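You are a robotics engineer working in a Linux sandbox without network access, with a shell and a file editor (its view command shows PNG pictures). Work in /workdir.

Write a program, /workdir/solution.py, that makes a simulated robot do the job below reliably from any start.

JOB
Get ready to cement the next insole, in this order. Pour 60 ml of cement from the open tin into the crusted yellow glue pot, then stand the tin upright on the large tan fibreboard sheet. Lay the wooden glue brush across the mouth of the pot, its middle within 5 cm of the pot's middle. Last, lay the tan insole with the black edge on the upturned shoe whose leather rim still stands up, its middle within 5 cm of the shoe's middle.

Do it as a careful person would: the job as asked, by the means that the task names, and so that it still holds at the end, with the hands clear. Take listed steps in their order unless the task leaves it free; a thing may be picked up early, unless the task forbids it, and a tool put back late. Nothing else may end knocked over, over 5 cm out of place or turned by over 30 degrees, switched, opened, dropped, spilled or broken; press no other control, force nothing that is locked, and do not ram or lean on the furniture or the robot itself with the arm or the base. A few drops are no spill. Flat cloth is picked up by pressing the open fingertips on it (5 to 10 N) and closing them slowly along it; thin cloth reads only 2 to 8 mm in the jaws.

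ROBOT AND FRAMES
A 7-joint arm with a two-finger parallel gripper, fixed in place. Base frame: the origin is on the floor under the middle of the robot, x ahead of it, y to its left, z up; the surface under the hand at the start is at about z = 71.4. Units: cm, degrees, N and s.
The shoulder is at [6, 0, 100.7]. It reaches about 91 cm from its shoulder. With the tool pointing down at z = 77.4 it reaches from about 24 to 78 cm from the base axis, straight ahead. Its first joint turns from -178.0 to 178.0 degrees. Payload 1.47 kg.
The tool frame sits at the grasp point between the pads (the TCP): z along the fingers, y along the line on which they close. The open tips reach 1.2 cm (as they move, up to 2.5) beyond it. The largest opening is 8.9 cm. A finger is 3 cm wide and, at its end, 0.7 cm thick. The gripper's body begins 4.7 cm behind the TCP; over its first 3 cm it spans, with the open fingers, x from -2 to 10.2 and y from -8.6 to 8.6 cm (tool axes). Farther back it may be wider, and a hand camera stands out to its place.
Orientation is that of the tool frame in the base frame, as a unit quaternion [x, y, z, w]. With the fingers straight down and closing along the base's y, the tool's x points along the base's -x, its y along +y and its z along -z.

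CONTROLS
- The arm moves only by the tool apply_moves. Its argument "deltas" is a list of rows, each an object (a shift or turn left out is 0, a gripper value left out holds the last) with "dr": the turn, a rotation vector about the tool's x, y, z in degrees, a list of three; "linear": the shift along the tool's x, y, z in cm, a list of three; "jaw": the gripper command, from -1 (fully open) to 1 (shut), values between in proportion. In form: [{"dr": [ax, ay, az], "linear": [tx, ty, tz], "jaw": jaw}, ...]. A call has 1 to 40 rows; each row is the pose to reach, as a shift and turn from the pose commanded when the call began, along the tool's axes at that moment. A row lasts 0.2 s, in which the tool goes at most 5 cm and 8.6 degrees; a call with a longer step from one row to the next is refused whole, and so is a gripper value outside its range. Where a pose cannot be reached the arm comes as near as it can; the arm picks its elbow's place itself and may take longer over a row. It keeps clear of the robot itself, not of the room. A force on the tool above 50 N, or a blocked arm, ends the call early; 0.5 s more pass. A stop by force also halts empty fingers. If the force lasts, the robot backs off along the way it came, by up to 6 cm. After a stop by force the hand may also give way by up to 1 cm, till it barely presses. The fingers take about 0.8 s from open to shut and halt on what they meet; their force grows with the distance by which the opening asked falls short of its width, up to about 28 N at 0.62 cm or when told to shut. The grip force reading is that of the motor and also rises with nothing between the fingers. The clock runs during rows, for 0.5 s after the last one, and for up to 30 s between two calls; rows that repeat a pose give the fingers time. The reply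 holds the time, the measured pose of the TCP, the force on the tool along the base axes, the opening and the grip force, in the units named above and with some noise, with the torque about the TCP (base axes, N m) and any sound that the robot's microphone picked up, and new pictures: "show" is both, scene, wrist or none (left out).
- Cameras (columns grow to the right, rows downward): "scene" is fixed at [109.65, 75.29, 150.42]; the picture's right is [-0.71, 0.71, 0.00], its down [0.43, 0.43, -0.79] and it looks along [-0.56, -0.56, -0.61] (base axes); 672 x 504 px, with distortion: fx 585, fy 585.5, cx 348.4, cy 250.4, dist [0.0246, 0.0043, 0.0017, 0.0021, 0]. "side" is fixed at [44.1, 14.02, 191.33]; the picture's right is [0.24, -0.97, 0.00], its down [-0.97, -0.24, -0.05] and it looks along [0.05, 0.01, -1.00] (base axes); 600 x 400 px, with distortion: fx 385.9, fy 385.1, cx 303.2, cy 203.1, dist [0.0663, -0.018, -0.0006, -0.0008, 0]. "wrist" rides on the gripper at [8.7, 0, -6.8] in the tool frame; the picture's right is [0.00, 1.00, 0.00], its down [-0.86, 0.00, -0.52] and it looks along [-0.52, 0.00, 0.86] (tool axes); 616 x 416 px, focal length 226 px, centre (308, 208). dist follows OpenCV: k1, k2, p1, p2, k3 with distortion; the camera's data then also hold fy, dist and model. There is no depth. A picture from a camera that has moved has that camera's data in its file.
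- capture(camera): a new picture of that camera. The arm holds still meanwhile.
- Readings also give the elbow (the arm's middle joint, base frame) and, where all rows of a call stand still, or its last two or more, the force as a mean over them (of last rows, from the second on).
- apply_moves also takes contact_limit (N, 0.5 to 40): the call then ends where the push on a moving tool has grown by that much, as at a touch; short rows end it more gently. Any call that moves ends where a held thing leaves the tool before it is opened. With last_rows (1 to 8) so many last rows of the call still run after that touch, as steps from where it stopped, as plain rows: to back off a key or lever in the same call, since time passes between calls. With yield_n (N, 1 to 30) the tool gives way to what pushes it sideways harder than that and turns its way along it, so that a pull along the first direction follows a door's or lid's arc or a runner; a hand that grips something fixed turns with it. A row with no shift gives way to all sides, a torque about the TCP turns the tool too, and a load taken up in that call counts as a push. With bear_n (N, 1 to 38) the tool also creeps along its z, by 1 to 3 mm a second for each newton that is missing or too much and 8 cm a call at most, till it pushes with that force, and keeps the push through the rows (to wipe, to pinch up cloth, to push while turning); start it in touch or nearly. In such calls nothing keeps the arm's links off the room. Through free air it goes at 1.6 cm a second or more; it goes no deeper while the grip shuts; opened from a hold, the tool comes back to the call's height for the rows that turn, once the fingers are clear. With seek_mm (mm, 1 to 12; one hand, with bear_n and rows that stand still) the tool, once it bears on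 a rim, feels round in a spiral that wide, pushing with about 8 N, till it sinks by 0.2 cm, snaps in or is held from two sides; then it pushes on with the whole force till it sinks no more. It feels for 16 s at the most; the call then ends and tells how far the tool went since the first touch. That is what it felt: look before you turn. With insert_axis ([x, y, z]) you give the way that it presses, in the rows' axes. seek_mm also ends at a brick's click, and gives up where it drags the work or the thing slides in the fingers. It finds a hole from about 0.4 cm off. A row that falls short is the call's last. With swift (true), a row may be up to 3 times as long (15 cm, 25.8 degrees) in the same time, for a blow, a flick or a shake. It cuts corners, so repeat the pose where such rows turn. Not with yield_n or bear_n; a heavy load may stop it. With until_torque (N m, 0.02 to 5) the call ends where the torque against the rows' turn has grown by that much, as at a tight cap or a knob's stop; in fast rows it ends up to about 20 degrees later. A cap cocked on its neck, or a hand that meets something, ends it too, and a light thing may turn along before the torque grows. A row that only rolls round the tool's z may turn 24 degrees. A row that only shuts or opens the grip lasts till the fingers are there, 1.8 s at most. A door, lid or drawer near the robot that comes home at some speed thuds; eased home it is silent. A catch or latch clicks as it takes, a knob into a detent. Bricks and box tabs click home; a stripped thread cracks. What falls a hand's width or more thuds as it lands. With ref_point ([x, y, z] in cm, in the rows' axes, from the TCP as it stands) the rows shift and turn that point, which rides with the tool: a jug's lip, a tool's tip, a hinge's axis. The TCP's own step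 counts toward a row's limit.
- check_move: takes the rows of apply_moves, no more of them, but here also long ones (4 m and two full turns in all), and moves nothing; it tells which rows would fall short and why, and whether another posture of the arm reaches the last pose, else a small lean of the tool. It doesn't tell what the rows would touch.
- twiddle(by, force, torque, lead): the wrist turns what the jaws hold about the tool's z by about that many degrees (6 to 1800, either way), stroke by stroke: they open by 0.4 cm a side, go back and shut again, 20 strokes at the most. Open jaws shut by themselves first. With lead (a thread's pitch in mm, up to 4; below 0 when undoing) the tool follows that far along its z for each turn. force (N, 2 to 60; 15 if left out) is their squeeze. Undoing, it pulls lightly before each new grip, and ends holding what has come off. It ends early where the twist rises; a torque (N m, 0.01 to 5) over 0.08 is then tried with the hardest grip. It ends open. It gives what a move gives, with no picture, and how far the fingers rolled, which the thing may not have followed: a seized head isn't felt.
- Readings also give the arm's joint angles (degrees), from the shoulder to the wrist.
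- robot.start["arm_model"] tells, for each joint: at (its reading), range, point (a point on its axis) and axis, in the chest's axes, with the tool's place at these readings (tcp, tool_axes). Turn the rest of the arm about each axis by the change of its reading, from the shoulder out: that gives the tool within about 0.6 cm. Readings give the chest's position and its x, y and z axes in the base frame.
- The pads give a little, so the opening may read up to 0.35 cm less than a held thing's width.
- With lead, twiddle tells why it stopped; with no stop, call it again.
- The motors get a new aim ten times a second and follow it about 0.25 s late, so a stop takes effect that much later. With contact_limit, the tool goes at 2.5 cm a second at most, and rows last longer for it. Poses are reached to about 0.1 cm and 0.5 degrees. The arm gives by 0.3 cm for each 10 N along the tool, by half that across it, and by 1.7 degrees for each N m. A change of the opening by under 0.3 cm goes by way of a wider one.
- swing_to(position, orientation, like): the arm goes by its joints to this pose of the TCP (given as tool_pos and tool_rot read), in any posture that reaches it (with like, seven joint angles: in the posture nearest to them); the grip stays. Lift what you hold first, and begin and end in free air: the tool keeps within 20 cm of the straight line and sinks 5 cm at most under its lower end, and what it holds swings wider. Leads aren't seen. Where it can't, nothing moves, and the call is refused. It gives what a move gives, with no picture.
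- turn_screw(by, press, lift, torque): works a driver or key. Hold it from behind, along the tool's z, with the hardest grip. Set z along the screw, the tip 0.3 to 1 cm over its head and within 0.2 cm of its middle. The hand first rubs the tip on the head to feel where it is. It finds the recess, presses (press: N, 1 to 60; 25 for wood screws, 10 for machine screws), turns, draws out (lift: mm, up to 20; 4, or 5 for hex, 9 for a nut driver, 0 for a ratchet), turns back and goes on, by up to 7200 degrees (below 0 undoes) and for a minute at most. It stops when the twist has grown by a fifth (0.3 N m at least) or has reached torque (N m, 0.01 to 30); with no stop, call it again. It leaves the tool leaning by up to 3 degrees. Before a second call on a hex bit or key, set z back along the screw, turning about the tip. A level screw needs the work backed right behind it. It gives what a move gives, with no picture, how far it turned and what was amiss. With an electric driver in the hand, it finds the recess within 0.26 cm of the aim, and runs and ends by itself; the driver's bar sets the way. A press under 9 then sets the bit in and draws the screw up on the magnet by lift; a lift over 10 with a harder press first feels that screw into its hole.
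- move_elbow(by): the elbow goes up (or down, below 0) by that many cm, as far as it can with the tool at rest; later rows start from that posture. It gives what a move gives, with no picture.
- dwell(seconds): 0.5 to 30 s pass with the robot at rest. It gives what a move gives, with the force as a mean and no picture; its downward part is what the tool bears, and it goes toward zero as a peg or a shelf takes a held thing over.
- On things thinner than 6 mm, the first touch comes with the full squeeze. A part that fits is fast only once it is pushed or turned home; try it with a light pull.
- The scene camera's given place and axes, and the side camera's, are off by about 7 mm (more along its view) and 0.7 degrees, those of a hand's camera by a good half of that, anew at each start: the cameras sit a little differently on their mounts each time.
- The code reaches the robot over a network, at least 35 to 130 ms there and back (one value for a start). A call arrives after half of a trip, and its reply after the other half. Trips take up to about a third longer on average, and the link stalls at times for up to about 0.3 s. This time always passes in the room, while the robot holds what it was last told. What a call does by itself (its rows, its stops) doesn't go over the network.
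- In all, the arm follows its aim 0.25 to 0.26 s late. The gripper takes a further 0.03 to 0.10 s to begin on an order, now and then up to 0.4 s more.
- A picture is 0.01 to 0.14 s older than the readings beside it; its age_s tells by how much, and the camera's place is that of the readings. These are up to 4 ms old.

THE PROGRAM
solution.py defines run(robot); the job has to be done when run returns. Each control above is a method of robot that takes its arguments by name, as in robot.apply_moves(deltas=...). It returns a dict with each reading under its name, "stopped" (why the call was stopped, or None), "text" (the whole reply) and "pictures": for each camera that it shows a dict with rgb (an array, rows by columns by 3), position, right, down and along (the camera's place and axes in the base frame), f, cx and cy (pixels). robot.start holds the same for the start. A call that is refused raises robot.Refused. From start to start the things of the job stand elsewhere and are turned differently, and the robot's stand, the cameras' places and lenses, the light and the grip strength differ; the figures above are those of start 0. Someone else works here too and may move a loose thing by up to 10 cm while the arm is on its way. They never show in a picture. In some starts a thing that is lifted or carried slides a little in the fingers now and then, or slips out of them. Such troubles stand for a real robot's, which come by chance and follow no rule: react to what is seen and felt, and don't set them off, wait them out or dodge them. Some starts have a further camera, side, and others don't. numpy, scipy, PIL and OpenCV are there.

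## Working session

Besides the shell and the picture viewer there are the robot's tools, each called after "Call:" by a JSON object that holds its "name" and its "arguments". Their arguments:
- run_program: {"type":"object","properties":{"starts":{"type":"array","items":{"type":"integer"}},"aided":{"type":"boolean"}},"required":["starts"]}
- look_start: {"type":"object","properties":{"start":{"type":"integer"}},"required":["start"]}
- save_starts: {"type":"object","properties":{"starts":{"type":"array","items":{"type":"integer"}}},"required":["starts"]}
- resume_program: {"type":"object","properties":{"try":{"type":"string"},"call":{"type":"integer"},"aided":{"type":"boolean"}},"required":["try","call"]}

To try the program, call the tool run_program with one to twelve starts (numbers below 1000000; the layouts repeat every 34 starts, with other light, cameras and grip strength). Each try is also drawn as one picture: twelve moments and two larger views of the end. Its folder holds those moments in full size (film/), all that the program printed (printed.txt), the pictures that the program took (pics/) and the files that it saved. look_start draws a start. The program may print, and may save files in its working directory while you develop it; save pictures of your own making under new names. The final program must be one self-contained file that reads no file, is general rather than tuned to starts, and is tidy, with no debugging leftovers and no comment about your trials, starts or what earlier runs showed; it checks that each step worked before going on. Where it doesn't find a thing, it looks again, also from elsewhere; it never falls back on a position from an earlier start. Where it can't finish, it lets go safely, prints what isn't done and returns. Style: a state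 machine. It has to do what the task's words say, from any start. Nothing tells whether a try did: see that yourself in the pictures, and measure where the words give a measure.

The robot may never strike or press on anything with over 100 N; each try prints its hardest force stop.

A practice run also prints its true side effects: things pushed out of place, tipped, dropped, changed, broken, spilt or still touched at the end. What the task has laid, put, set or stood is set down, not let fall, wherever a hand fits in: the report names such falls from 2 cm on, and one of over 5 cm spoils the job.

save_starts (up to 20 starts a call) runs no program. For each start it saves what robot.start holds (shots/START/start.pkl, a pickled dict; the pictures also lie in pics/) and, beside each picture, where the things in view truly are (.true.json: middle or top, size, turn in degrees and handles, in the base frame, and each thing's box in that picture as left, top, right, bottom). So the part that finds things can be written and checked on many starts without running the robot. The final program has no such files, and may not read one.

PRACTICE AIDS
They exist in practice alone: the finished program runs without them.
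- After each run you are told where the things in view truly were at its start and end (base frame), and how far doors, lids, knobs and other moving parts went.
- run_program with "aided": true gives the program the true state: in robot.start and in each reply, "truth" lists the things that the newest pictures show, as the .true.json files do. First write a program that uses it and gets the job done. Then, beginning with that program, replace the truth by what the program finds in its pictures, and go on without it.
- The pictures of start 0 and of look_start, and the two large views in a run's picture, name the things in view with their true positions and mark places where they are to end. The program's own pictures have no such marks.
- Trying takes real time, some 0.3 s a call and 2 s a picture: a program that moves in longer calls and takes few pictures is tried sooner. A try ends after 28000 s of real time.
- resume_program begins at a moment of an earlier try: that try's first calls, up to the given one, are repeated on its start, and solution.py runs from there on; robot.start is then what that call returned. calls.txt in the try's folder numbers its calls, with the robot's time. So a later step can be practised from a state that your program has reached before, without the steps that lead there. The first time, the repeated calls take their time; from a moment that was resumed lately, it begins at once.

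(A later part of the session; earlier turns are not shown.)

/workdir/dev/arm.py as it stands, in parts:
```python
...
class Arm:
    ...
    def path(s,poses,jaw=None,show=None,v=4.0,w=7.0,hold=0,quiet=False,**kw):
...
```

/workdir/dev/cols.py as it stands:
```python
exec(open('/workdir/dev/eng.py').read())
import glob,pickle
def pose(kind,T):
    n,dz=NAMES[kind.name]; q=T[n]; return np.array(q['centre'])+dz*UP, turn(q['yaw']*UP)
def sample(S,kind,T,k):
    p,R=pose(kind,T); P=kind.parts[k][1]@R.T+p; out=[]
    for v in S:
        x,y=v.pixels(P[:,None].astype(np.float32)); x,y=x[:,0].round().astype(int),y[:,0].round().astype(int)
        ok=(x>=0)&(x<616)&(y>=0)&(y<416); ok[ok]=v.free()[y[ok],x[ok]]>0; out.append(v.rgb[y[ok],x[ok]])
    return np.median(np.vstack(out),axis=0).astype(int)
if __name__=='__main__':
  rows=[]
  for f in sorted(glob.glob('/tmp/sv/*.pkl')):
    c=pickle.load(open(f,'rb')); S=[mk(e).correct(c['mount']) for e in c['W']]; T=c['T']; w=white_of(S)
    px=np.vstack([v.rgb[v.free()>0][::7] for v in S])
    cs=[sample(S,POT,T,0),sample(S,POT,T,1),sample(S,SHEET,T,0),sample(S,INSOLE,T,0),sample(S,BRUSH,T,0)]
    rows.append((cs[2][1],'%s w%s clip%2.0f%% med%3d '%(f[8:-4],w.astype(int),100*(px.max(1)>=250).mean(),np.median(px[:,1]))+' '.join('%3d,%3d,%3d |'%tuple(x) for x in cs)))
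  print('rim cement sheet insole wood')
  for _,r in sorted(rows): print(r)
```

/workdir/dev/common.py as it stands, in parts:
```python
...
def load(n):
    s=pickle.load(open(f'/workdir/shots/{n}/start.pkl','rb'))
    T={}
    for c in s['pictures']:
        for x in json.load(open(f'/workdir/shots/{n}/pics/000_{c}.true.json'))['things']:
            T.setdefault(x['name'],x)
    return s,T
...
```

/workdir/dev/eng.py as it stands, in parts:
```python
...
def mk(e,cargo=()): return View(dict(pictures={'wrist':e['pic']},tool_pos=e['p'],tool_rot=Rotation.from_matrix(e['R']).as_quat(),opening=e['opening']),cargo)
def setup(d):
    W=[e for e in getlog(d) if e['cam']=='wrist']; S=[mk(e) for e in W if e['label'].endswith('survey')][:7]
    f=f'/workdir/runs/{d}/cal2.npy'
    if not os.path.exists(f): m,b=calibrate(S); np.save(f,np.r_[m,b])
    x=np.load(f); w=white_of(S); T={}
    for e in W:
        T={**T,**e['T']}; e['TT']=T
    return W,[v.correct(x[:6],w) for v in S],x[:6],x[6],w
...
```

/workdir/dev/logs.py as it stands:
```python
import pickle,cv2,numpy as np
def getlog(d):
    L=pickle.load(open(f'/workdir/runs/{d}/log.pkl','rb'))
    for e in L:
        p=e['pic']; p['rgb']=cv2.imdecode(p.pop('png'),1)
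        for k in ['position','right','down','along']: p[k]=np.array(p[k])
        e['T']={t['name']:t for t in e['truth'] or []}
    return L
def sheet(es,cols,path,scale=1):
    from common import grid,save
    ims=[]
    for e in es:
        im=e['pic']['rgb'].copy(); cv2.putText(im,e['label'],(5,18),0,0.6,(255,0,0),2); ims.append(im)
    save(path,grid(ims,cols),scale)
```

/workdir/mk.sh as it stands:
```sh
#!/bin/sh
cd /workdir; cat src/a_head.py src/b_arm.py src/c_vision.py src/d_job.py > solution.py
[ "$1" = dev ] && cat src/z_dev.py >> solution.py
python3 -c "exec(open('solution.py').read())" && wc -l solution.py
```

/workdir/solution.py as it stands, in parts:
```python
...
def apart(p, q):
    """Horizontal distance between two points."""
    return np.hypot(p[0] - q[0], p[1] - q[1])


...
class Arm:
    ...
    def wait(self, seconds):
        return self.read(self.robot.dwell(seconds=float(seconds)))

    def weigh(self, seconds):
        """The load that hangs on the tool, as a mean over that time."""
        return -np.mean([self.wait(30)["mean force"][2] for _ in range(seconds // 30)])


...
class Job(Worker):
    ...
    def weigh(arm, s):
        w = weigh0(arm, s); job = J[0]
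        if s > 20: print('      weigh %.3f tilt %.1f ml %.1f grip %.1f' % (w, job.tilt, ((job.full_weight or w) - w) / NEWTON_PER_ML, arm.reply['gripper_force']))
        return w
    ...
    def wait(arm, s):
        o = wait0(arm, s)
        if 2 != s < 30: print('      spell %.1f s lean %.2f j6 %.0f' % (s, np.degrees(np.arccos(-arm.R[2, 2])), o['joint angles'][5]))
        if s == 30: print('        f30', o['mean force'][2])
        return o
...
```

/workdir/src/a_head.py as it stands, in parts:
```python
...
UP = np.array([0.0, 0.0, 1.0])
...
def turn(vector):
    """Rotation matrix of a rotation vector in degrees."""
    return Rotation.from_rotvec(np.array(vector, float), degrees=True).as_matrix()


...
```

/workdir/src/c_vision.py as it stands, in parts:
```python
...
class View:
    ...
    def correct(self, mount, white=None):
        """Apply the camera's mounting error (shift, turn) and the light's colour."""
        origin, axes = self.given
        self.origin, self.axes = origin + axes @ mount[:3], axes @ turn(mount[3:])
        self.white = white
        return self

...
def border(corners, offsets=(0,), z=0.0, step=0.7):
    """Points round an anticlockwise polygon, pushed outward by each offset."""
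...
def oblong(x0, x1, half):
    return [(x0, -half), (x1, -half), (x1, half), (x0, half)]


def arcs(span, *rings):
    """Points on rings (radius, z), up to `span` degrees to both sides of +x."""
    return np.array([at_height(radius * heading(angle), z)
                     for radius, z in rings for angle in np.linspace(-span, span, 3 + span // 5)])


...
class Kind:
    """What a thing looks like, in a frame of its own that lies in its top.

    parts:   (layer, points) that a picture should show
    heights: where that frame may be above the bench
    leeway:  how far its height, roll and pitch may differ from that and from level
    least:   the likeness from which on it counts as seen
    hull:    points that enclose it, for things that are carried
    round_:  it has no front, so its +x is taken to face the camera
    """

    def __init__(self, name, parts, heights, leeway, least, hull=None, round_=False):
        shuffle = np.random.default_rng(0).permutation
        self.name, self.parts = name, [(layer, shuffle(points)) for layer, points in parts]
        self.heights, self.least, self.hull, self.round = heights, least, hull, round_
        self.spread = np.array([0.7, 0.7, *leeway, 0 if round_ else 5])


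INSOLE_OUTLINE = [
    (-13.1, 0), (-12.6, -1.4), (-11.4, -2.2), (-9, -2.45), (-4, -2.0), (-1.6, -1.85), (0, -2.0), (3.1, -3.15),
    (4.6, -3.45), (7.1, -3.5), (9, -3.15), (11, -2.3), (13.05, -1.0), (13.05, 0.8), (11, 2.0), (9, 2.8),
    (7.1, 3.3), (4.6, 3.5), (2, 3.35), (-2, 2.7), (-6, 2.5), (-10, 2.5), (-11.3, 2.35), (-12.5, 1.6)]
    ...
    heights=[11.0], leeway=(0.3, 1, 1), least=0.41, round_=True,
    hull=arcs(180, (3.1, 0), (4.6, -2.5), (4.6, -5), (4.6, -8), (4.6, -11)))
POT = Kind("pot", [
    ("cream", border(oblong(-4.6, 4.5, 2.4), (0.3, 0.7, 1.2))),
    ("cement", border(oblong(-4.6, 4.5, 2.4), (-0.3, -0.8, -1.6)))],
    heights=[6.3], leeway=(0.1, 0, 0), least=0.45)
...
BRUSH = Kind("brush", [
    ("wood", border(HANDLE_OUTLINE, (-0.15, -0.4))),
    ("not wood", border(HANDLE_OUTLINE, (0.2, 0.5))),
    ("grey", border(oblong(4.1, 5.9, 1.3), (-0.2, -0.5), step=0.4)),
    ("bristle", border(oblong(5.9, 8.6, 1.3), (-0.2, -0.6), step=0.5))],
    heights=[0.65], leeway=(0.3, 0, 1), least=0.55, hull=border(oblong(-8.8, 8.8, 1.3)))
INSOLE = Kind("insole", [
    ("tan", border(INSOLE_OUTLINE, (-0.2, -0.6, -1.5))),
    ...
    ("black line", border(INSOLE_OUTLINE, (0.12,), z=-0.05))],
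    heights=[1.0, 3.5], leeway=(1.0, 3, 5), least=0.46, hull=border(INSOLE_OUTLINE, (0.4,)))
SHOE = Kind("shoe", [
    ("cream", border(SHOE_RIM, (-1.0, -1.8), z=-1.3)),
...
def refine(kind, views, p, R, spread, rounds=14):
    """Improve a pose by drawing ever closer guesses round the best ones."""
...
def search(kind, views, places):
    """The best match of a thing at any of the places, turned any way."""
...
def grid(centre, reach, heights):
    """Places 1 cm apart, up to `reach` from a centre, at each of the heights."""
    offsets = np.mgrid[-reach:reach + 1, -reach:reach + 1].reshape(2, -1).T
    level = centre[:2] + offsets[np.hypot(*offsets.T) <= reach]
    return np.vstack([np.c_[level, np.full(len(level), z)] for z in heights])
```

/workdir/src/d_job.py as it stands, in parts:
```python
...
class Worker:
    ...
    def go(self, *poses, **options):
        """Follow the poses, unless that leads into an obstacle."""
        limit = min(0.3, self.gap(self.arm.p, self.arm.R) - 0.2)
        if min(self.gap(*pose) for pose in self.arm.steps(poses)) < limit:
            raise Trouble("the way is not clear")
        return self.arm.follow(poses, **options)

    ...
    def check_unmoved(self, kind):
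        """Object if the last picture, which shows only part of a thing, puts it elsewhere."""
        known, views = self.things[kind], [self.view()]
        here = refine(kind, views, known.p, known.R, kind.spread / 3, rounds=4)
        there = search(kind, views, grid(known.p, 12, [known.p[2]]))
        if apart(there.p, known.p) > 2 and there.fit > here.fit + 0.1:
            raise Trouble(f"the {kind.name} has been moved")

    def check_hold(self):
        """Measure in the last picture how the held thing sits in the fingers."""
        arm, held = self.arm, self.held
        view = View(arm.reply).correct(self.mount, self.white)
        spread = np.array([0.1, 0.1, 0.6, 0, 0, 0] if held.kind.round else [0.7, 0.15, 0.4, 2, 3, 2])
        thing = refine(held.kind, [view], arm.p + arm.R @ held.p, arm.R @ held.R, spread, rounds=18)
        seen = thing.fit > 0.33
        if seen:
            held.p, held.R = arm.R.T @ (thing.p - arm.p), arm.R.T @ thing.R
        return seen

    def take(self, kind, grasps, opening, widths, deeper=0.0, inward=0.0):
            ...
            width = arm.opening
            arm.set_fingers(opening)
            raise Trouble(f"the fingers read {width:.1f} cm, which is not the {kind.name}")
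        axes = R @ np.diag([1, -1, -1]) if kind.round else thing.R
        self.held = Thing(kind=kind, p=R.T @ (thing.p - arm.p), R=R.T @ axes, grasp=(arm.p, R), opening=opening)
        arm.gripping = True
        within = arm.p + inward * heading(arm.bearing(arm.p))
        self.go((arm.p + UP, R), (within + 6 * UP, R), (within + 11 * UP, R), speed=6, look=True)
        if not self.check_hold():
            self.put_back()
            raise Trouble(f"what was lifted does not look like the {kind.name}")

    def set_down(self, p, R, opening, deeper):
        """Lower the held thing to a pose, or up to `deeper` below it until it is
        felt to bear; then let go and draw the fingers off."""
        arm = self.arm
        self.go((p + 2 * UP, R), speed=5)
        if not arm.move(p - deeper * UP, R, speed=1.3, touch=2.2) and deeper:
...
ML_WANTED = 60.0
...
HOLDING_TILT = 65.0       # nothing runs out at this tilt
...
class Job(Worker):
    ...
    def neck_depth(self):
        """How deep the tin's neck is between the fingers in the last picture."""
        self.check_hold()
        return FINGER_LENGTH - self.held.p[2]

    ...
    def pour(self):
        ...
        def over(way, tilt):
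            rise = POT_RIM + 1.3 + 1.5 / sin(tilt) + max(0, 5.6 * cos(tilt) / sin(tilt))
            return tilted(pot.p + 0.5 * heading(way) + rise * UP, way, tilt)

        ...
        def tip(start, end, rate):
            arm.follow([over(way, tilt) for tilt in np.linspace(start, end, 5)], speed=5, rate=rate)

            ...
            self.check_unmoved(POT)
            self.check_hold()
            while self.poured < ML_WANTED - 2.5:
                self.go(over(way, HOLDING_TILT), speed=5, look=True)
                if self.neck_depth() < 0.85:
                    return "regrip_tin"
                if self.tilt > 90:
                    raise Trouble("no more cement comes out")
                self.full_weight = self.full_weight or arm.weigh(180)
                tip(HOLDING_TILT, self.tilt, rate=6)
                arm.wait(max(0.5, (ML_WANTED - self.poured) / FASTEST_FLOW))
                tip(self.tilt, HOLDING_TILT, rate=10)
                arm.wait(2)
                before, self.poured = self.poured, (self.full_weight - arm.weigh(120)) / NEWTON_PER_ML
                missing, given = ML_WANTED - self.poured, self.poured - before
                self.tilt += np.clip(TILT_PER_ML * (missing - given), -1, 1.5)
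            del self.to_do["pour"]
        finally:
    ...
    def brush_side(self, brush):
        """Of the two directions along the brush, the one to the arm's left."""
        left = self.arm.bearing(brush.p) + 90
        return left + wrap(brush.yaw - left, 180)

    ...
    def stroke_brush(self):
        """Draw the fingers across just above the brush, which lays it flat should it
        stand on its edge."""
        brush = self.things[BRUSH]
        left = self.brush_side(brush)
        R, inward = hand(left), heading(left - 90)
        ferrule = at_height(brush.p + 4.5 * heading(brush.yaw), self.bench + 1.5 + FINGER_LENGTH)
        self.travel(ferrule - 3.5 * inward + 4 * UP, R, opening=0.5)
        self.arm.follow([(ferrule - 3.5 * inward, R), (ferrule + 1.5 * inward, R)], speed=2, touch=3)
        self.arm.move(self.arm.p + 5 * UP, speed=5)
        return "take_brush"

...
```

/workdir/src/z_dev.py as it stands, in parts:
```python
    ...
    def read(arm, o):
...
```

```bash
cd /workdir && cat > dev/margins.py <<'E'
import glob,re,sys,collections,numpy as np
D=collections.defaultdict(list)
for f in sorted(sum([glob.glob(f'/workdir/runs/{r}_start*/log.txt') for r in sys.argv[1:]],[])):
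    label=None
    for l in open(f):
        m=re.match(r'\s*\d+ #\d+ (\S*) ',l)
        if m: label=m.group(1)
        m=re.match(r'\s+(search|refine) (\w+) fit ([\d.]+)(?: err \[(.*?)\] yaw (-?\d+))?',l)
        if m:
            e=np.hypot(*[float(x) for x in m.group(4).split(',')][:2]) if m.group(4) else 0
            D[(label,m.group(1),m.group(2))].append((float(m.group(3)),e,f.split('/')[-2]))
for k,v in sorted(D.items()):
    a=np.array([x[:2] for x in v]); i=a[:,0].argmin(); j=a[:,1].argmax()
    print('%-42s %-6s %-7s n=%3d fit min %.2f (%s) med %.2f  err med %.1f max %.1f (%s)'%(*k,len(v),a[i,0],v[i][2][9:],np.median(a[:,0]),np.median(a[:,1]),a[j,1],v[j][2][9:]))
E
python3 dev/margins.py 025 026 028
```

```text
lay_brush/approach/travel                  refine brush   n= 21 fit min 0.61 (319) med 0.69  err med 0.9 max 1.5 (305)
lay_brush/approach/travel                  search pot     n= 21 fit min 0.74 (307) med 0.76  err med 0.1 max 0.3 (315)
lay_brush/travel                           refine brush   n= 21 fit min 0.56 (315) med 0.63  err med 0.7 max 1.6 (441)
lay_brush/travel                           refine pot     n= 21 fit min 0.31 (349) med 0.37  err med 0.2 max 0.5 (349)
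lay_brush/travel                           search brush   n= 21 fit min 0.69 (405) med 0.78  err med 0.1 max 0.1 (139)
lay_brush/travel                           search pot     n= 21 fit min 0.33 (315) med 0.38  err med 0.3 max 3.1 (307)
lay_insole                                 refine insole  n= 14 fit min 0.41 (146) med 0.43  err med 0.1 max 0.1 (141)
lay_insole                                 refine shoe    n= 14 fit min 0.20 (139) med 0.21  err med 0.2 max 0.4 (405)
lay_insole                                 search shoe    n= 14 fit min 0.24 (400) med 0.25  err med 7.2 max 12.1 (141)
lay_insole/approach/travel                 refine insole  n= 14 fit min 0.42 (146) med 0.44  err med 0.1 max 0.1 (139)
lay_insole/approach/travel                 search shoe    n= 14 fit min 0.58 (168) med 0.59  err med 0.2 max 0.3 (139)
lay_insole/travel                          search insole  n= 14 fit min 0.70 (440) med 0.72  err med 0.3 max 0.6 (406)
pour                                       refine pot     n= 14 fit min 0.46 (146) med 0.52  err med 0.2 max 0.4 (440)
pour                                       refine tin     n= 91 fit min 0.39 (168) med 0.41  err med 0.1 max 0.3 (441)
pour                                       search pot     n= 14 fit min 0.47 (146) med 0.53  err med 0.5 max 0.7 (440)
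pour/approach/travel                       search pot     n= 16 fit min 0.69 (441) med 0.74  err med 0.1 max 0.2 (168)
stand_tin                                  search tin     n= 14 fit min 0.54 (146) med 0.59  err med 0.1 max 0.3 (141)
stand_tin/approach/travel                  search sheet   n= 14 fit min 0.77 (441) med 0.90  err med 0.2 max 0.3 (400)
stand_tin/travel                           refine sheet   n= 14 fit min 0.42 (407) med 0.46  err med 0.5 max 0.6 (400)
stand_tin/travel                           refine tin     n= 14 fit min 0.42 (168) med 0.46  err med 0.2 max 0.4 (441)
stand_tin/travel                           search sheet   n= 14 fit min 0.44 (407) med 0.48  err med 3.1 max 6.3 (404)
survey/survey                              search brush   n= 22 fit min 0.64 (146) med 0.74  err med 0.1 max 0.2 (139)
survey/survey                              search insole  n= 22 fit min 0.51 (146) med 0.59  err med 0.4 max 0.5 (319)
survey/survey                              search post    n= 22 fit min 0.59 (139) med 0.68  err med 0.0 max 0.0 (139)
survey/survey                              search pot     n= 22 fit min 0.65 (146) med 0.68  err med 0.1 max 0.4 (146)
survey/survey                              search sheet   n= 22 fit min 0.69 (146) med 0.85  err med 0.1 max 0.4 (349)
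survey/survey                              search shoe    n= 22 fit min 0.51 (440) med 0.54  err med 0.1 max 0.2 (139)
survey/survey                              search tin     n= 22 fit min 0.49 (401) med 0.56  err med 0.1 max 0.2 (139)
take_brush/take                            refine brush   n= 21 fit min 0.51 (319) med 0.66  err med 0.8 max 1.2 (306)
take_brush/take                            search brush   n= 48 fit min 0.48 (315) med 0.76  err med 0.2 max 9.6 (315)
take_brush/take/approach/find/travel       search brush   n=  8 fit min 0.60 (315) med 0.80  err med 0.1 max 0.6 (315)
take_brush/take/approach/travel            search brush   n= 56 fit min 0.57 (315) med 0.81  err med 0.1 max 1.4 (315)
take_brush/take/find/travel                search brush   n= 15 fit min 0.59 (315) med 0.60  err med 0.6 max 0.7 (315)
take_insole/take                           refine insole  n= 14 fit min 0.41 (146) med 0.43  err med 0.1 max 0.2 (403)
take_insole/take                           search insole  n= 15 fit min 0.61 (146) med 0.66  err med 0.1 max 0.3 (404)
take_insole/take/approach/travel           search insole  n= 15 fit min 0.59 (146) med 0.66  err med 0.1 max 0.3 (146)
take_tin/take                              refine tin     n= 26 fit min 0.49 (141) med 0.52  err med 0.1 max 0.2 (400)
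take_tin/take                              search tin     n= 19 fit min 0.58 (168) med 0.64  err med 0.1 max 0.2 (407)
take_tin/take/approach/find/travel         search tin     n=  3 fit min 0.63 (168) med 0.66  err med 0.1 max 0.2 (407)
take_tin/take/approach/travel              search tin     n= 22 fit min 0.53 (168) med 0.61  err med 0.1 max 0.2 (141)
```

```bash
cd /workdir && for s in 441 407 401 405 404; do echo == $s; sed -n '/take_brush\/take\/approach/,/take_insole/p' runs/028_start$s/log.txt | grep -E "refine brush|set_down|search brush|HOLD" | cut -c1-110; grep "END glue\|END yellow" runs/028_start$s/log.txt; done; cat dev/show.py
```

```text
== 441
      search brush fit 0.87 err [0.0, 0.0, -0.0] yaw -0  0s
      search brush fit 0.81 err [0.1, 0.0, 0.0] yaw 0  0s
   HOLD 11.7 glue brush take_brush/take 11
      search brush fit 0.79 err [0.1, -0.1, -0.2] yaw 1  0s
      search brush fit 0.75 err [0.3, -0.2, -0.2] yaw 1  0s
   HOLD 2.0 glue brush take_brush/take 11
      refine brush fit 0.70 err [0.5, -0.5, -0.2] yaw 1
      refine brush fit 0.69 err [0.9, -0.2, -0.4] yaw 1
      refine brush fit 0.69 err [1.6, 0.1, -0.8] yaw 0
      set_down lean 10 gap 2.7 hold [-1.2, 0.0, 2.5]
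   STOP lay_brush/set_down stopped in row 12: the force on the tool changed by as much as was ask [0.3 0.3 1.3
      search brush fit 0.69 err [-0.0, -0.0, -0.0] yaw 1  0s
END yellow glue pot [13.5, 53.5, 75.3] -75.0 0
END glue brush [11.1, 53.8, 79.0] -3.0 0
== 407
      search brush fit 0.88 err [0.1, 0.0, -0.2] yaw -0  0s
      search brush fit 0.76 err [0.0, 0.2, 0.1] yaw 0  0s
   HOLD 2.3 glue brush take_brush/take 0
      refine brush fit 0.62 err [0.2, -0.3, -0.1] yaw -1
      refine brush fit 0.68 err [0.7, -0.1, -0.3] yaw -1
      refine brush fit 0.65 err [0.7, 0.0, -0.6] yaw -1
      set_down lean 10 gap 2.8 hold [-0.8, -0.0, 2.7]
   STOP lay_brush/set_down stopped in row 13: the force on the tool changed by as much as was ask [-0.5 -0.1 -
      search brush fit 0.83 err [0.0, 0.0, -0.1] yaw 1  0s
END yellow glue pot [13.5, 53.5, 75.3] -75.0 0
END glue brush [12.2, 53.7, 79.0] -4.0 0
== 401
      search brush fit 0.89 err [0.0, -0.1, -0.2] yaw -0  0s
      search brush fit 0.80 err [0.0, -0.1, -0.0] yaw -1  0s
   HOLD 12.8 glue brush take_brush/take 179
      search brush fit 0.76 err [0.0, -0.0, -0.5] yaw 0  0s
      search brush fit 0.79 err [0.2, 0.0, -0.4] yaw -1  1s
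      search brush fit 0.86 err [0.1, -0.0, -0.2] yaw 0  0s
      search brush fit 0.81 err [0.0, -0.1, -0.2] yaw -0  0s
   HOLD 2.2 glue brush take_brush/take 178
      refine brush fit 0.68 err [-0.4, -1.0, -0.5] yaw -1
      refine brush fit 0.67 err [1.1, -1.0, -1.0] yaw -1
      refine brush fit 0.61 err [0.7, -0.8, -0.8] yaw -2
      set_down lean 5 gap 2.5 hold [-0.8, -0.1, 2.6]
   STOP lay_brush/set_down stopped in row 15: the force on the tool changed by as much as was ask [-0.8 -1.2  
      search brush fit 0.81 err [0.1, 0.0, -0.2] yaw 0  0s
END yellow glue pot [52.5, 48.3, 75.3] -120.0 0
END glue brush [51.4, 49.7, 79.0] -49.0 180
== 405
      search brush fit 0.80 err [0.0, -0.1, -0.2] yaw -0  0s
      search brush fit 0.85 err [0.0, -0.1, 0.0] yaw -0  0s
   HOLD 2.3 glue brush take_brush/take 0
      refine brush fit 0.70 err [-0.1, -0.9, -0.3] yaw -1
      refine brush fit 0.71 err [0.5, -0.8, -0.5] yaw -0
      refine brush fit 0.72 err [0.3, -0.5, -0.3] yaw -1
      set_down lean 5 gap 3.1 hold [-1.6, -0.1, 2.5]
   STOP lay_brush/set_down stopped in row 14: the force on the tool changed by as much as was ask [-0.3  0.   
      search brush fit 0.69 err [0.1, -0.0, -0.3] yaw 0  0s
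END yellow glue pot [52.4, 43.3, 75.3] -120.0 0
END glue brush [51.7, 44.4, 79.0] -52.0 0
== 404
      search brush fit 0.89 err [-0.0, -0.0, -0.2] yaw -0  0s
      search brush fit 0.78 err [-0.0, -0.1, -0.0] yaw -0  0s
   HOLD 2.4 glue brush take_brush/take 0
      refine brush fit 0.65 err [-0.1, -0.8, -0.4] yaw -1
      refine brush fit 0.64 err [0.5, -0.3, -0.2] yaw 1
      refine brush fit 0.57 err [0.1, 0.1, -0.2] yaw 0
      set_down lean 10 gap 2.1 hold [-0.1, 0.0, 2.3]
   STOP lay_brush/set_down stopped in row 11: the force on the tool changed by as much as was ask [-0.7  0.3  
      search brush fit 0.83 err [-0.1, 0.0, -0.1] yaw 0  0s
END yellow glue pot [47.5, 43.3, 75.3] -120.0 0
END glue brush [47.0, 43.9, 79.0] -49.0 0
import sys; sys.path.insert(0,'/workdir/dev')
from logs import *
L=getlog(sys.argv[1]); idx=[int(a) for a in sys.argv[3:]]
sheet([L[i] for i in idx],2,'/workdir/out/'+sys.argv[2])
```

```bash
cd /workdir && grep -E "#[0-9]+ (lay_brush|take_brush)" runs/028_start441/log.txt | cut -c1-70; cat dev/logs.py
```

```text
 900 #24 take_brush/take/approach/travel [83, -17, -40, 145, -15, 50, 
 905 #25 take_brush/take [63, 1, -20, 150, 1, 28, -93] 3.65
 916 #26 take_brush/take [61, 1, -18, 138, 1, 41, -93] 0.0
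 921 #27 take_brush/take/approach/travel [59, -12, -15, 119, -3, 73, -
 926 #28 take_brush/take [60, 10, -18, 140, 6, 31, -104] 3.67
 938 #29 take_brush/take [57, 9, -17, 126, 4, 45, -102] 2.38
 942 #30 lay_brush/approach/travel [75, -6, 9, 124, 1, 62, -89] 2.34
 947 #31 lay_brush/travel [82, 10, 4, 125, -1, 35, -90] 2.34
 962 #32 lay_brush/travel [74, -25, 12, 151, 7, 28, -11] 3.58
import pickle,cv2,numpy as np
def getlog(d):
    L=pickle.load(open(f'/workdir/runs/{d}/log.pkl','rb'))
    for e in L:
        p=e['pic']; p['rgb']=cv2.imdecode(p.pop('png'),1)
        for k in ['position','right','down','along']: p[k]=np.array(p[k])
        e['T']={t['name']:t for t in e['truth'] or []}
    return L
def sheet(es,cols,path,scale=1):
    from common import grid,save
    ims=[]
    for e in es:
        im=e['pic']['rgb'].copy(); cv2.putText(im,e['label'],(5,18),0,0.6,(255,0,0),2); ims.append(im)
    save(path,grid(ims,cols),scale)
```

```bash
cd /workdir && python3 dev/show.py 028_start441 b441.png 29 30 31 32
```

```text
(no output)
```

View /workdir/out/b441.png

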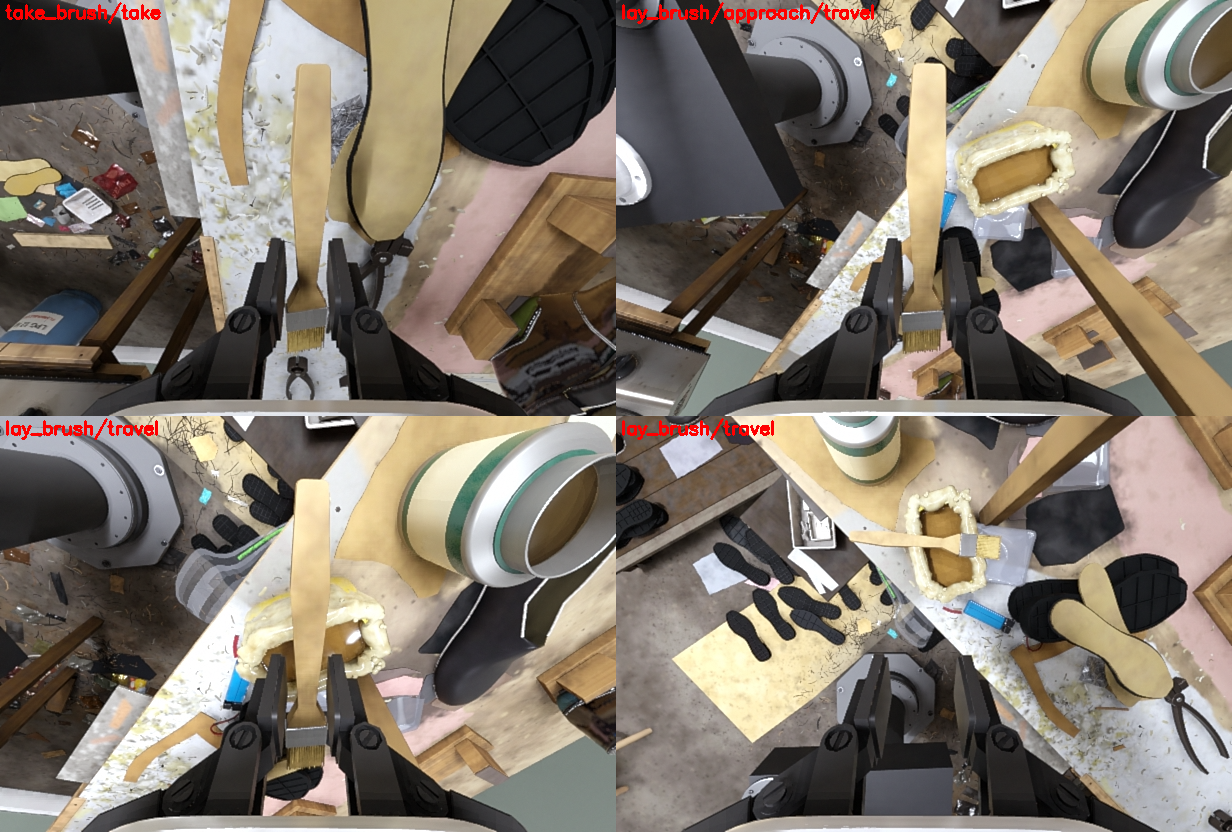

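```bash
cd /workdir && sed -n 1,40p dev/allviews.py; python3 - <<'E'
import pickle
L=pickle.load(open('/workdir/runs/028_start441/log.pkl','rb'))
print(L[29].keys()); print([t for t in L[29]['truth'] if 'brush' in t['name']])
E
```

```text
# usage: allviews.py vision_file target_sheet_green(0=as is) runs...
__name__='x'
exec(open('/workdir/dev/cols.py').read())
exec(open(sys.argv[1]).read())
cv2.setNumThreads(1)
from collections import defaultdict
target=float(sys.argv[2]); res=defaultdict(list)
def truth(kind,T):
    n,dz=NAMES[kind.name]; q=T[n]; return np.array(q['centre'])+dz*UP, turn(q['yaw']*UP)
for d in [os.path.basename(d) for r in sys.argv[3:] for d in sorted(glob.glob('/workdir/runs/%s*'%r))]:
    W,S,m,b,w=setup(d); S=S[:7]; T0=[e for e in W if e['label'].endswith('survey')][6]['TT']
    if target:
        g=target/sample(S,SHEET,T0,0)[1]
        for e in W: e['pic']['rgb']=np.clip(e['pic']['rgb']*g+0.5,0,255).astype(np.uint8)
        S=[mk(e) for e in W if e['label'].endswith('survey')][:7]; w=white_of(S); S=[v.correct(m,w) for v in S]
    def look(name,kind,views,T,hs=None,reach=13):
        p,R=truth(kind,T); pl=grid(p+[.3,.4,0],reach,hs or [b+h for h in kind.heights]); t=search(kind,views,pl)
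        far=pl[apart(pl.T,p)>(8 if reach>6 else 5)]; f=search(kind,views,far)
        ye=0 if kind.round else wrap(t.yaw-azimuth(R[:,0]),180 if kind is POT else 360)
        res[name+' '+kind.name].append((t.fit,f.fit if apart(f.p,p)>3 else 0,apart(t.p,p),abs(ye),kind.least))
    for kind in (TIN,POT,SHEET,BRUSH,INSOLE,SHOE): look('survey',kind,S,T0)
    t=search(POST,S,grid(truth(POT,T0)[0],24,[b])); res['survey post'].append((t.fit,0,abs(apart(t.p,truth(POT,T0)[0])-9),0,POST.least))
    for e in W:
        l=e['label']; v=mk(e,e['cargo']).correct(m,w); T=e['TT']; K={'tin':TIN,'brush':BRUSH,'insole':INSOLE}
        if 'find' in l or 'check_lies' in l or 'recover' in l: continue
        if l.startswith('take_') and 'approach' in l: look('far',K[l.split('/')[0][5:]],[v],T)
        elif l.startswith('take_') and not len(e['cargo']): look('near',K[l.split('/')[0][5:]],[v],T)
        elif 'approach' in l: look(l.split('/')[0],{'pour':POT,'stand_tin':SHEET,'lay_brush':POT,'lay_insole':SHOE}[l.split('/')[0]],[v],T)
        elif l=='stand_tin': look('end',TIN,[v],T)
        elif l=='lay_brush/travel' and not len(e['cargo']): look('end',BRUSH,[v],T,[b+7.3],6)
        elif l=='lay_insole/travel': look('end',INSOLE,[v],T,[b+12.9],6)
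        if len(e['cargo']) and e['opening']>0.3:
            kind=TIN if e['opening']<1.3 else BRUSH if e['opening']<3 else INSOLE; H=e['cargo'][0]
            A=np.linalg.lstsq(np.c_[kind.hull,np.ones(len(kind.hull))],H,rcond=None)[0]; x,y=A[0],A[1]; Rh=np.c_[x,y,np.cross(x,y)]; ph=A[3]
            spread=np.array([0.1,0.1,0.6,0,0,0] if kind.round else [0.7,0.15,0.4,2,3,2])
            t=refine(kind,[mk(e).correct(m,w)],e['p']+e['R']@ph,e['R']@Rh,spread,rounds=18)
            n,dz=NAMES[kind.name]; res['hold '+kind.name].append((t.fit,0,np.linalg.norm(t.p-np.array(T[n]['centre'])-dz*t.R[:,2]),0,0.33))
for k,a in sorted(res.items()):
    a=np.array(a); print('%-18s n%3d fit %.2f min %.2f (least %.2f) false max %.2f  err %.2f max %.1f yaw %.0f %s'%(k,len(a),a[:,0].mean(),a[:,0].min(),a[0,4],a[:,1].max(),a[:,2].mean(),a[:,2].max(),a[:,3].max(),'<<<' if a[:,0].min()<a[0,4]+0.03 else ''))
dict_keys(['label', 'cam', 'pic', 'truth', 'p', 'R', 'opening', 'cargo'])
[{'name': 'glue brush', 'centre': [41.2, 31.1, 83.6], 'size': [17.3, 2.6, 0.8], 'yaw': -41.0, 'tilt': 11, 'foot_top_z': [82.9, 84.3]}]
```

```bash
cd /workdir && cat > dev/brushhold.py <<'E'
__name__='x'
import sys
exec(open('/workdir/dev/cols.py').read())
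exec(open('/workdir/src/c_vision.py').read())
cv2.setNumThreads(1)
from collections import defaultdict
res=defaultdict(list)
SP={'old':[0.7,0.15,0.4,2,3,2],'a':[0.5,0.15,0.1,1,2,2],'b':[0.3,0.1,0.05,1,2,2],'c':[0.5,0.1,0.0,1,2,2],'d':[0.2,0.1,0.0,0,2,2]}
for d in [os.path.basename(d) for r in sys.argv[1:] for d in sorted(glob.glob('/workdir/runs/%s*'%r))]:
    W,S,m,b,w=setup(d)
    es=[e for e in W if len(e['cargo']) and 1.3<e['opening']<3 and 'brush' in e['label']][-3:]
    if len(es)<3: continue
    line=d
    for name,sp in SP.items():
        H=es[0]['cargo'][0]; kind=BRUSH
        A=np.linalg.lstsq(np.c_[kind.hull,np.ones(len(kind.hull))],H,rcond=None)[0]; x,y=A[0],A[1]; Rh=np.c_[x,y,np.cross(x,y)]; ph=A[3]
        for e in es:
            t=refine(kind,[mk(e).correct(m,w)],e['p']+e['R']@ph,e['R']@Rh,np.array(sp),rounds=18)
            ph,Rh=e['R'].T@(t.p-e['p']),e['R'].T@t.R
        er=e['R'].T@(t.p-np.array(e['TT']['glue brush']['centre'])-0.3*t.R[:,2])
        res[name].append([*er,t.fit]); line+='  %s %.1f %.1f f%.2f'%(name,er[0],er[2],t.fit)
    print(line,flush=True)
for k,a in res.items():
    a=np.array(a); print(k,a.mean(0).round(2),np.abs(a).max(0).round(2),a[:,3].min().round(2))
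E
python3 dev/brushhold.py 028 025_start30 026 2>&1 | tail -30
```

```text
028_start400  old -0.1 -0.0 f0.62  a -0.1 -0.1 f0.62  b -0.1 -0.1 f0.62  c -0.1 -0.1 f0.62  d -0.1 -0.1 f0.62
028_start401  old -1.1 0.8 f0.61  a -0.1 0.2 f0.62  b -0.4 0.3 f0.61  c -0.5 0.3 f0.61  d -0.4 0.3 f0.61
028_start402  old -0.5 0.4 f0.72  a -0.6 0.2 f0.72  b -0.5 0.1 f0.71  c -0.4 -0.0 f0.71  d -0.4 0.0 f0.70
028_start403  old -0.8 0.7 f0.69  a -0.5 0.2 f0.68  b -0.3 0.1 f0.68  c -0.3 0.1 f0.68  d -0.3 0.1 f0.68
028_start404  old -0.0 0.3 f0.57  a 0.1 0.0 f0.57  b 0.1 0.0 f0.57  c 0.1 0.1 f0.57  d -0.1 0.1 f0.57
028_start405  old -0.6 0.3 f0.72  a 0.0 -0.1 f0.71  b 0.1 -0.1 f0.70  c 0.1 -0.1 f0.70  d 0.1 -0.1 f0.70
028_start406  old -0.5 0.3 f0.62  a -0.3 0.1 f0.62  b -0.2 0.1 f0.62  c -0.3 0.1 f0.61  d -0.3 0.1 f0.61
028_start407  old -0.7 0.6 f0.65  a -0.1 -0.1 f0.63  b -0.1 -0.1 f0.63  c -0.0 -0.1 f0.63  d -0.0 -0.1 f0.63
028_start440  old -0.6 0.4 f0.64  a -0.1 0.0 f0.64  b -0.5 0.0 f0.62  c -0.1 -0.0 f0.63  d -0.5 -0.0 f0.62
028_start441  old -1.5 0.9 f0.69  a -0.9 0.3 f0.67  b -0.8 0.3 f0.67  c -0.9 0.3 f0.67  d -0.8 0.3 f0.66
025_start305  old -1.2 0.9 f0.61  a 0.1 0.1 f0.61  b 0.1 -0.1 f0.60  c 0.2 -0.1 f0.60  d 0.1 -0.1 f0.60
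025_start306  old -1.0 0.8 f0.76  a -0.5 0.3 f0.76  b -0.5 0.3 f0.76  c -0.5 0.3 f0.76  d -0.5 0.3 f0.76
025_start307  old -0.9 0.9 f0.62  a -0.7 0.4 f0.61  b -0.7 0.3 f0.61  c -0.5 0.3 f0.61  d -0.5 0.3 f0.61
026_start315  old -0.1 0.4 f0.56  a 0.1 0.1 f0.55  b 0.1 0.1 f0.55  c 0.1 0.1 f0.55  d -0.1 0.1 f0.55
026_start319  old -0.7 0.5 f0.58  a -0.3 -0.0 f0.55  b -0.3 -0.0 f0.55  c -0.3 0.0 f0.55  d -0.3 0.0 f0.54
026_start349  old -0.0 -0.0 f0.66  a 0.1 -0.2 f0.65  b 0.1 -0.2 f0.65  c 0.1 -0.2 f0.65  d 0.1 -0.2 f0.64
026_start383  old -0.8 0.4 f0.63  a -0.2 -0.1 f0.62  b -0.2 -0.1 f0.62  c -0.2 -0.2 f0.62  d -0.2 -0.2 f0.62
old [-0.67 -0.01  0.51  0.64] [1.54 0.11 0.95 0.76] 0.56
a [-0.24 -0.01  0.09  0.64] [0.88 0.13 0.38 0.76] 0.55
b [-0.24 -0.    0.05  0.63] [0.84 0.13 0.32 0.76] 0.55
c [-0.2  -0.01  0.04  0.63] [0.86 0.14 0.32 0.76] 0.55
d [-0.25 -0.    0.04  0.63] [0.85 0.15 0.33 0.76] 0.54
```

```bash
cd /workdir && python3 - <<'E'
def sub(path, pairs):
    s=open(path).read()
    for a,b in pairs:
        assert s.count(a)==1,(path,a,s.count(a)); s=s.replace(a,b)
    open(path,'w').write(s)
sub('src/c_vision.py',[
("""    hull:    points that enclose it, for things that are carried
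""","""    hull:    points that enclose it, for things that are carried
    play:    how far it may then shift and turn in the fingers
"""),
("least, hull=None, round_=False):","least, hull=None, play=None, round_=False):"),
("        self.heights, self.least, self.hull, self.round = heights, least, hull, round_\n",
 "        self.heights, self.least, self.hull, self.play, self.round = heights, least, hull, play, round_\n"),
("    hull=arcs(180, (3.1, 0), (4.6, -2.5), (4.6, -5), (4.6, -8), (4.6, -11)))",
 "    hull=arcs(180, (3.1, 0), (4.6, -2.5), (4.6, -5), (4.6, -8), (4.6, -11)), play=(0.1, 0.1, 0.6, 0, 0, 0))"),
("least=0.55, hull=border(oblong(-8.8, 8.8, 1.3)))","least=0.55,\n    hull=border(oblong(-8.8, 8.8, 1.3)), play=(0.5, 0.15, 0.1, 1, 2, 2))"),
("least=0.46, hull=border(INSOLE_OUTLINE, (0.4,)))","least=0.46,\n    hull=border(INSOLE_OUTLINE, (0.4,)), play=(0.7, 0.15, 0.4, 2, 3, 2))"),
])
sub('src/d_job.py',[
("""        spread = np.array([0.1, 0.1, 0.6, 0, 0, 0] if held.kind.round else [0.7, 0.15, 0.4, 2, 3, 2])
        thing = refine(held.kind, [view], arm.p + arm.R @ held.p, arm.R @ held.R, spread, rounds=18)
""","""        thing = refine(held.kind, [view], arm.p + arm.R @ held.p, arm.R @ held.R, held.kind.play, rounds=18)
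"""),
("""        brush = self.things[BRUSH]
        left = self.brush_side(brush)
""","""        brush = self.things[BRUSH]
        if apart(brush.p, self.things[POT].p) < 18:
            return "take_brush"
        left = self.brush_side(brush)
"""),
('''        """Draw the fingers across just above the brush, which lays it flat should it
        stand on its edge."""''','''        """Draw the fingers across just above the brush, which lays it flat should it
        stand on its edge. Near the pot there is no room for that."""'''),
])
s=open('src/b_arm.py').read()
if not s.startswith('\n'): open('src/b_arm.py','w').write('\n\n'+s)
E
./mk.sh && awk 'length>120' solution.py | head; python3 -m pyflakes solution.py 2>&1 | head; python3 -m pycodestyle --max-line-length=120 solution.py 2>&1 | head; grep -n -i -E "start [0-9]|trial|debug|run [0-9]|open\(|pickle|truth" solution.py
```

```text
1078 solution.py
python3.13: No module named pyflakes
python3.13: No module named pycodestyle
```

```bash
cd /workdir && cat > dev/potcheck.py <<'E'
__name__='x'
import sys
exec(open('/workdir/dev/cols.py').read())
exec(open('/workdir/src/c_vision.py').read())
cv2.setNumThreads(1)
for d in [os.path.basename(d) for r in sys.argv[1:] for d in sorted(glob.glob('/workdir/runs/%s*'%r))]:
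    W,S,m,b,w=setup(d)
    es=[e for e in W if e['label']=='pour'][1:]
    line=d
    for e in es[:2]+es[-1:]:
        q=e['TT']['yellow glue pot']; p=np.array(q['centre'])+3.0*UP; R=turn(q['yaw']*UP)
        v=[mk(e,e['cargo']).correct(m,w)]
        here=refine(POT,v,p,R,POT.spread/3,rounds=4); there=search(POT,v,grid(p,12,[p[2]]))
        line+=' | here %.2f there %.2f d %.1f'%(here.fit,there.fit,apart(there.p,p))
        off=refine(POT,v,p+[3,-3,0],R,POT.spread/3,rounds=4); line+=' off %.2f'%off.fit
    print(line,flush=True)
E
python3 dev/potcheck.py 028 025_start14; grep -E "#[0-9]+ pour" runs/028_start441/log.txt | cut -c1-50; python3 dev/show.py 028_start441 p441.png 15 16 17 19
```

```text
028_start400 | here 0.48 there 0.49 d 0.1 off 0.19 | here 0.49 there 0.50 d 0.3 off 0.18 | here 0.54 there 0.55 d 0.3 off 0.19
028_start401 | here 0.51 there 0.53 d 0.6 off 0.18 | here 0.52 there 0.53 d 0.7 off 0.18 | here 0.55 there 0.56 d 0.6 off 0.20
028_start402 | here 0.50 there 0.51 d 0.6 off 0.20 | here 0.51 there 0.52 d 1.2 off 0.18 | here 0.53 there 0.54 d 0.7 off 0.19
028_start403 | here 0.56 there 0.56 d 0.3 off 0.21 | here 0.54 there 0.54 d 0.2 off 0.18 | here 0.58 there 0.58 d 0.1 off 0.20
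028_start404 | here 0.49 there 0.49 d 0.3 off 0.20 | here 0.48 there 0.49 d 0.3 off 0.18 | here 0.52 there 0.53 d 0.3 off 0.19
028_start405 | here 0.54 there 0.55 d 0.2 off 0.21 | here 0.53 there 0.55 d 0.6 off 0.20 | here 0.57 there 0.57 d 0.3 off 0.21
028_start406 | here 0.51 there 0.52 d 0.6 off 0.20 | here 0.49 there 0.50 d 0.9 off 0.19 | here 0.54 there 0.54 d 0.2 off 0.20
028_start407 | here 0.53 there 0.53 d 0.4 off 0.39 | here 0.52 there 0.53 d 0.9 off 0.38 | here 0.54 there 0.56 d 0.5 off 0.42
028_start440 | here 0.52 there 0.53 d 0.8 off 0.21 | here 0.52 there 0.53 d 1.1 off 0.19 | here 0.53 there 0.54 d 0.7 off 0.21
028_start441 | here 0.52 there 0.52 d 0.4 off 0.38 | here 0.52 there 0.53 d 0.5 off 0.43 | here 0.56 there 0.56 d 0.2 off 0.41
025_start141 | here 0.57 there 0.57 d 0.5 off 0.23 | here 0.54 there 0.55 d 0.7 off 0.21 | here 0.58 there 0.59 d 0.6 off 0.22
025_start146 | here 0.47 there 0.48 d 0.5 off 0.20 | here 0.49 there 0.52 d 1.5 off 0.19 | here 0.50 there 0.53 d 1.1 off 0.20
 100 #14 pour/approach/travel [44, -14, 38, 129, 1
 104 #15 pour [70, 41, 39, 68, -25, 79, -78] 0.78
 118 #16 pour [78, 24, -16, 136, -58, -57, -66] 0.
 121 #17 pour [75, 32, -15, 130, -59, -60, -67] 0.
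 450 #18 pour [74, 31, -14, 130, -60, -60, -68] 0.
 588 #19 pour [75, 32, -15, 130, -60, -60, -67] 0.
 723 #20 pour [75, 32, -16, 130, -60, -61, -67] 0.
```

View /workdir/out/p441.png

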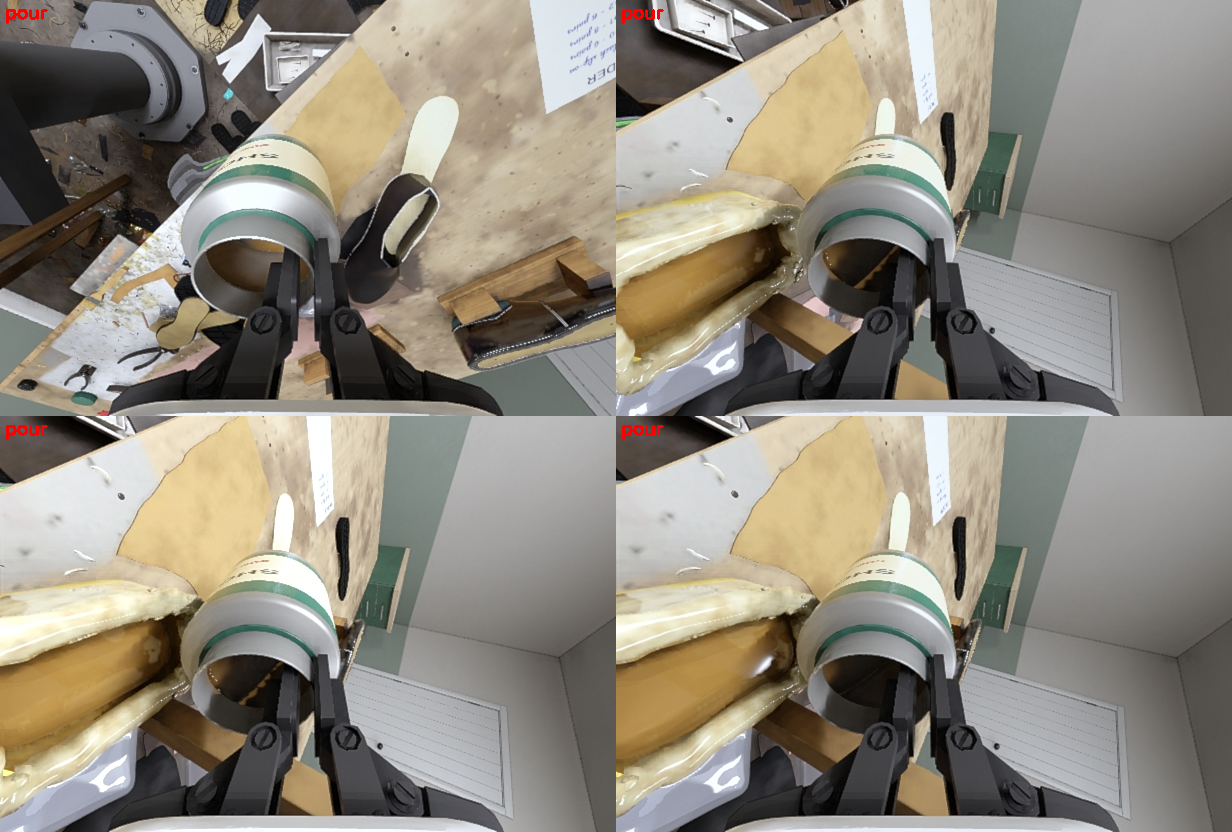

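```bash
cd /workdir && python3 - <<'E'
def sub(path, pairs):
    s=open(path).read()
    for a,b in pairs:
        assert s.count(a)==1,(path,a,s.count(a)); s=s.replace(a,b)
    open(path,'w').write(s)
sub('src/d_job.py',[
("""            self.check_hold()
            while self.poured < ML_WANTED - 2.5:
                self.go(over(way, HOLDING_TILT), speed=5, look=True)
                if self.neck_depth() < 0.85:
""","""            self.check_hold()
            self.go(over(way, HOLDING_TILT), speed=5)
            arm.wait(2)
            self.full_weight = self.full_weight or arm.weigh(180)
            while self.poured < ML_WANTED - 2.5:
                self.go(over(way, HOLDING_TILT), speed=5, look=True)
                self.check_unmoved(POT)
                if self.neck_depth() < 0.85:
"""),
("""                self.full_weight = self.full_weight or arm.weigh(180)
                tip(HOLDING_TILT""","""                tip(HOLDING_TILT"""),
])
E
./mk.sh && sed -n '/def pour/,/def stand_tin/p' solution.py
```

```text
1081 solution.py
    def pour(self):
        """Tip the tin over the pot in spells, weighing it in between."""
        arm = self.arm
        pot = self.approach(POT, lambda pot: self.pot_viewpoint(pot, 13), speed=12, rate=20)
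        _, bearing = self.station()
        # Tilting far out keeps the upper arm off the vertical, where the elbow would swing round.
        station = arm.point(bearing, CARRY_RADIUS, self.bench + CARRY_HEIGHT)
        self.go((station, hand(bearing + 90)), speed=12, rate=20, look=True)
        if self.hangs_loose():
            return "regrip_tin"
        arm.raise_elbow(may_swing=True)

        def tilted(lip, way, tilt):
            R = hand(way + 90, way, tilt)
            return lip - R @ (self.held.p + [0, -3.0, 0]), R

        def over(way, tilt):
            rise = POT_RIM + 1.3 + 1.5 / sin(tilt) + max(0, 5.6 * cos(tilt) / sin(tilt))
            return tilted(pot.p + 0.5 * heading(way) + rise * UP, way, tilt)

        def merit(way):
            room = min(2.5, self.gap(*over(way, HOLDING_TILT)), self.gap(*over(way, 85)))
            return room - abs(wrap(way - pot.yaw, 180)) / 20

        def tip(start, end, rate):
            arm.follow([over(way, tilt) for tilt in np.linspace(start, end, 5)], speed=5, rate=rate)

        way = max(arm.bearing(pot.p) + np.arange(-30, 31, 2), key=merit)
        tilting = [tilted(station - 3 * heading(bearing) - 2 * UP, bearing, tilt)
                   for tilt in (0, 20, 40, HOLDING_TILT)]
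        p, R = over(way, HOLDING_TILT)
        beside = p + 3 * heading(way + 90) + 3 * UP, R
        self.go(*tilting, speed=10, rate=15)
        arm.raise_elbow()
        try:
            self.go(beside, speed=8, rate=15)
            arm.raise_elbow()
            arm.move(*beside, look=True)
            self.check_unmoved(POT)
            self.check_hold()
            self.go(over(way, HOLDING_TILT), speed=5)
            arm.wait(2)
            self.full_weight = self.full_weight or arm.weigh(180)
            while self.poured < ML_WANTED - 2.5:
                self.go(over(way, HOLDING_TILT), speed=5, look=True)
                self.check_unmoved(POT)
                if self.neck_depth() < 0.85:
                    return "regrip_tin"
                if self.tilt > 90:
                    raise Trouble("no more cement comes out")
                tip(HOLDING_TILT, self.tilt, rate=6)
                arm.wait(max(0.5, (ML_WANTED - self.poured) / FASTEST_FLOW))
                tip(self.tilt, HOLDING_TILT, rate=10)
                arm.wait(2)
                before, self.poured = self.poured, (self.full_weight - arm.weigh(120)) / NEWTON_PER_ML
                missing, given = ML_WANTED - self.poured, self.poured - before
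                self.tilt += np.clip(TILT_PER_ML * (missing - given), -1, 1.5)
            del self.to_do["pour"]
        finally:
            arm.follow([beside, tilting[-1]], speed=8, rate=15)
            arm.raise_elbow()
            arm.follow(tilting[::-1], speed=10, rate=15)
        return "stand_tin"

    def stand_tin(self):
```

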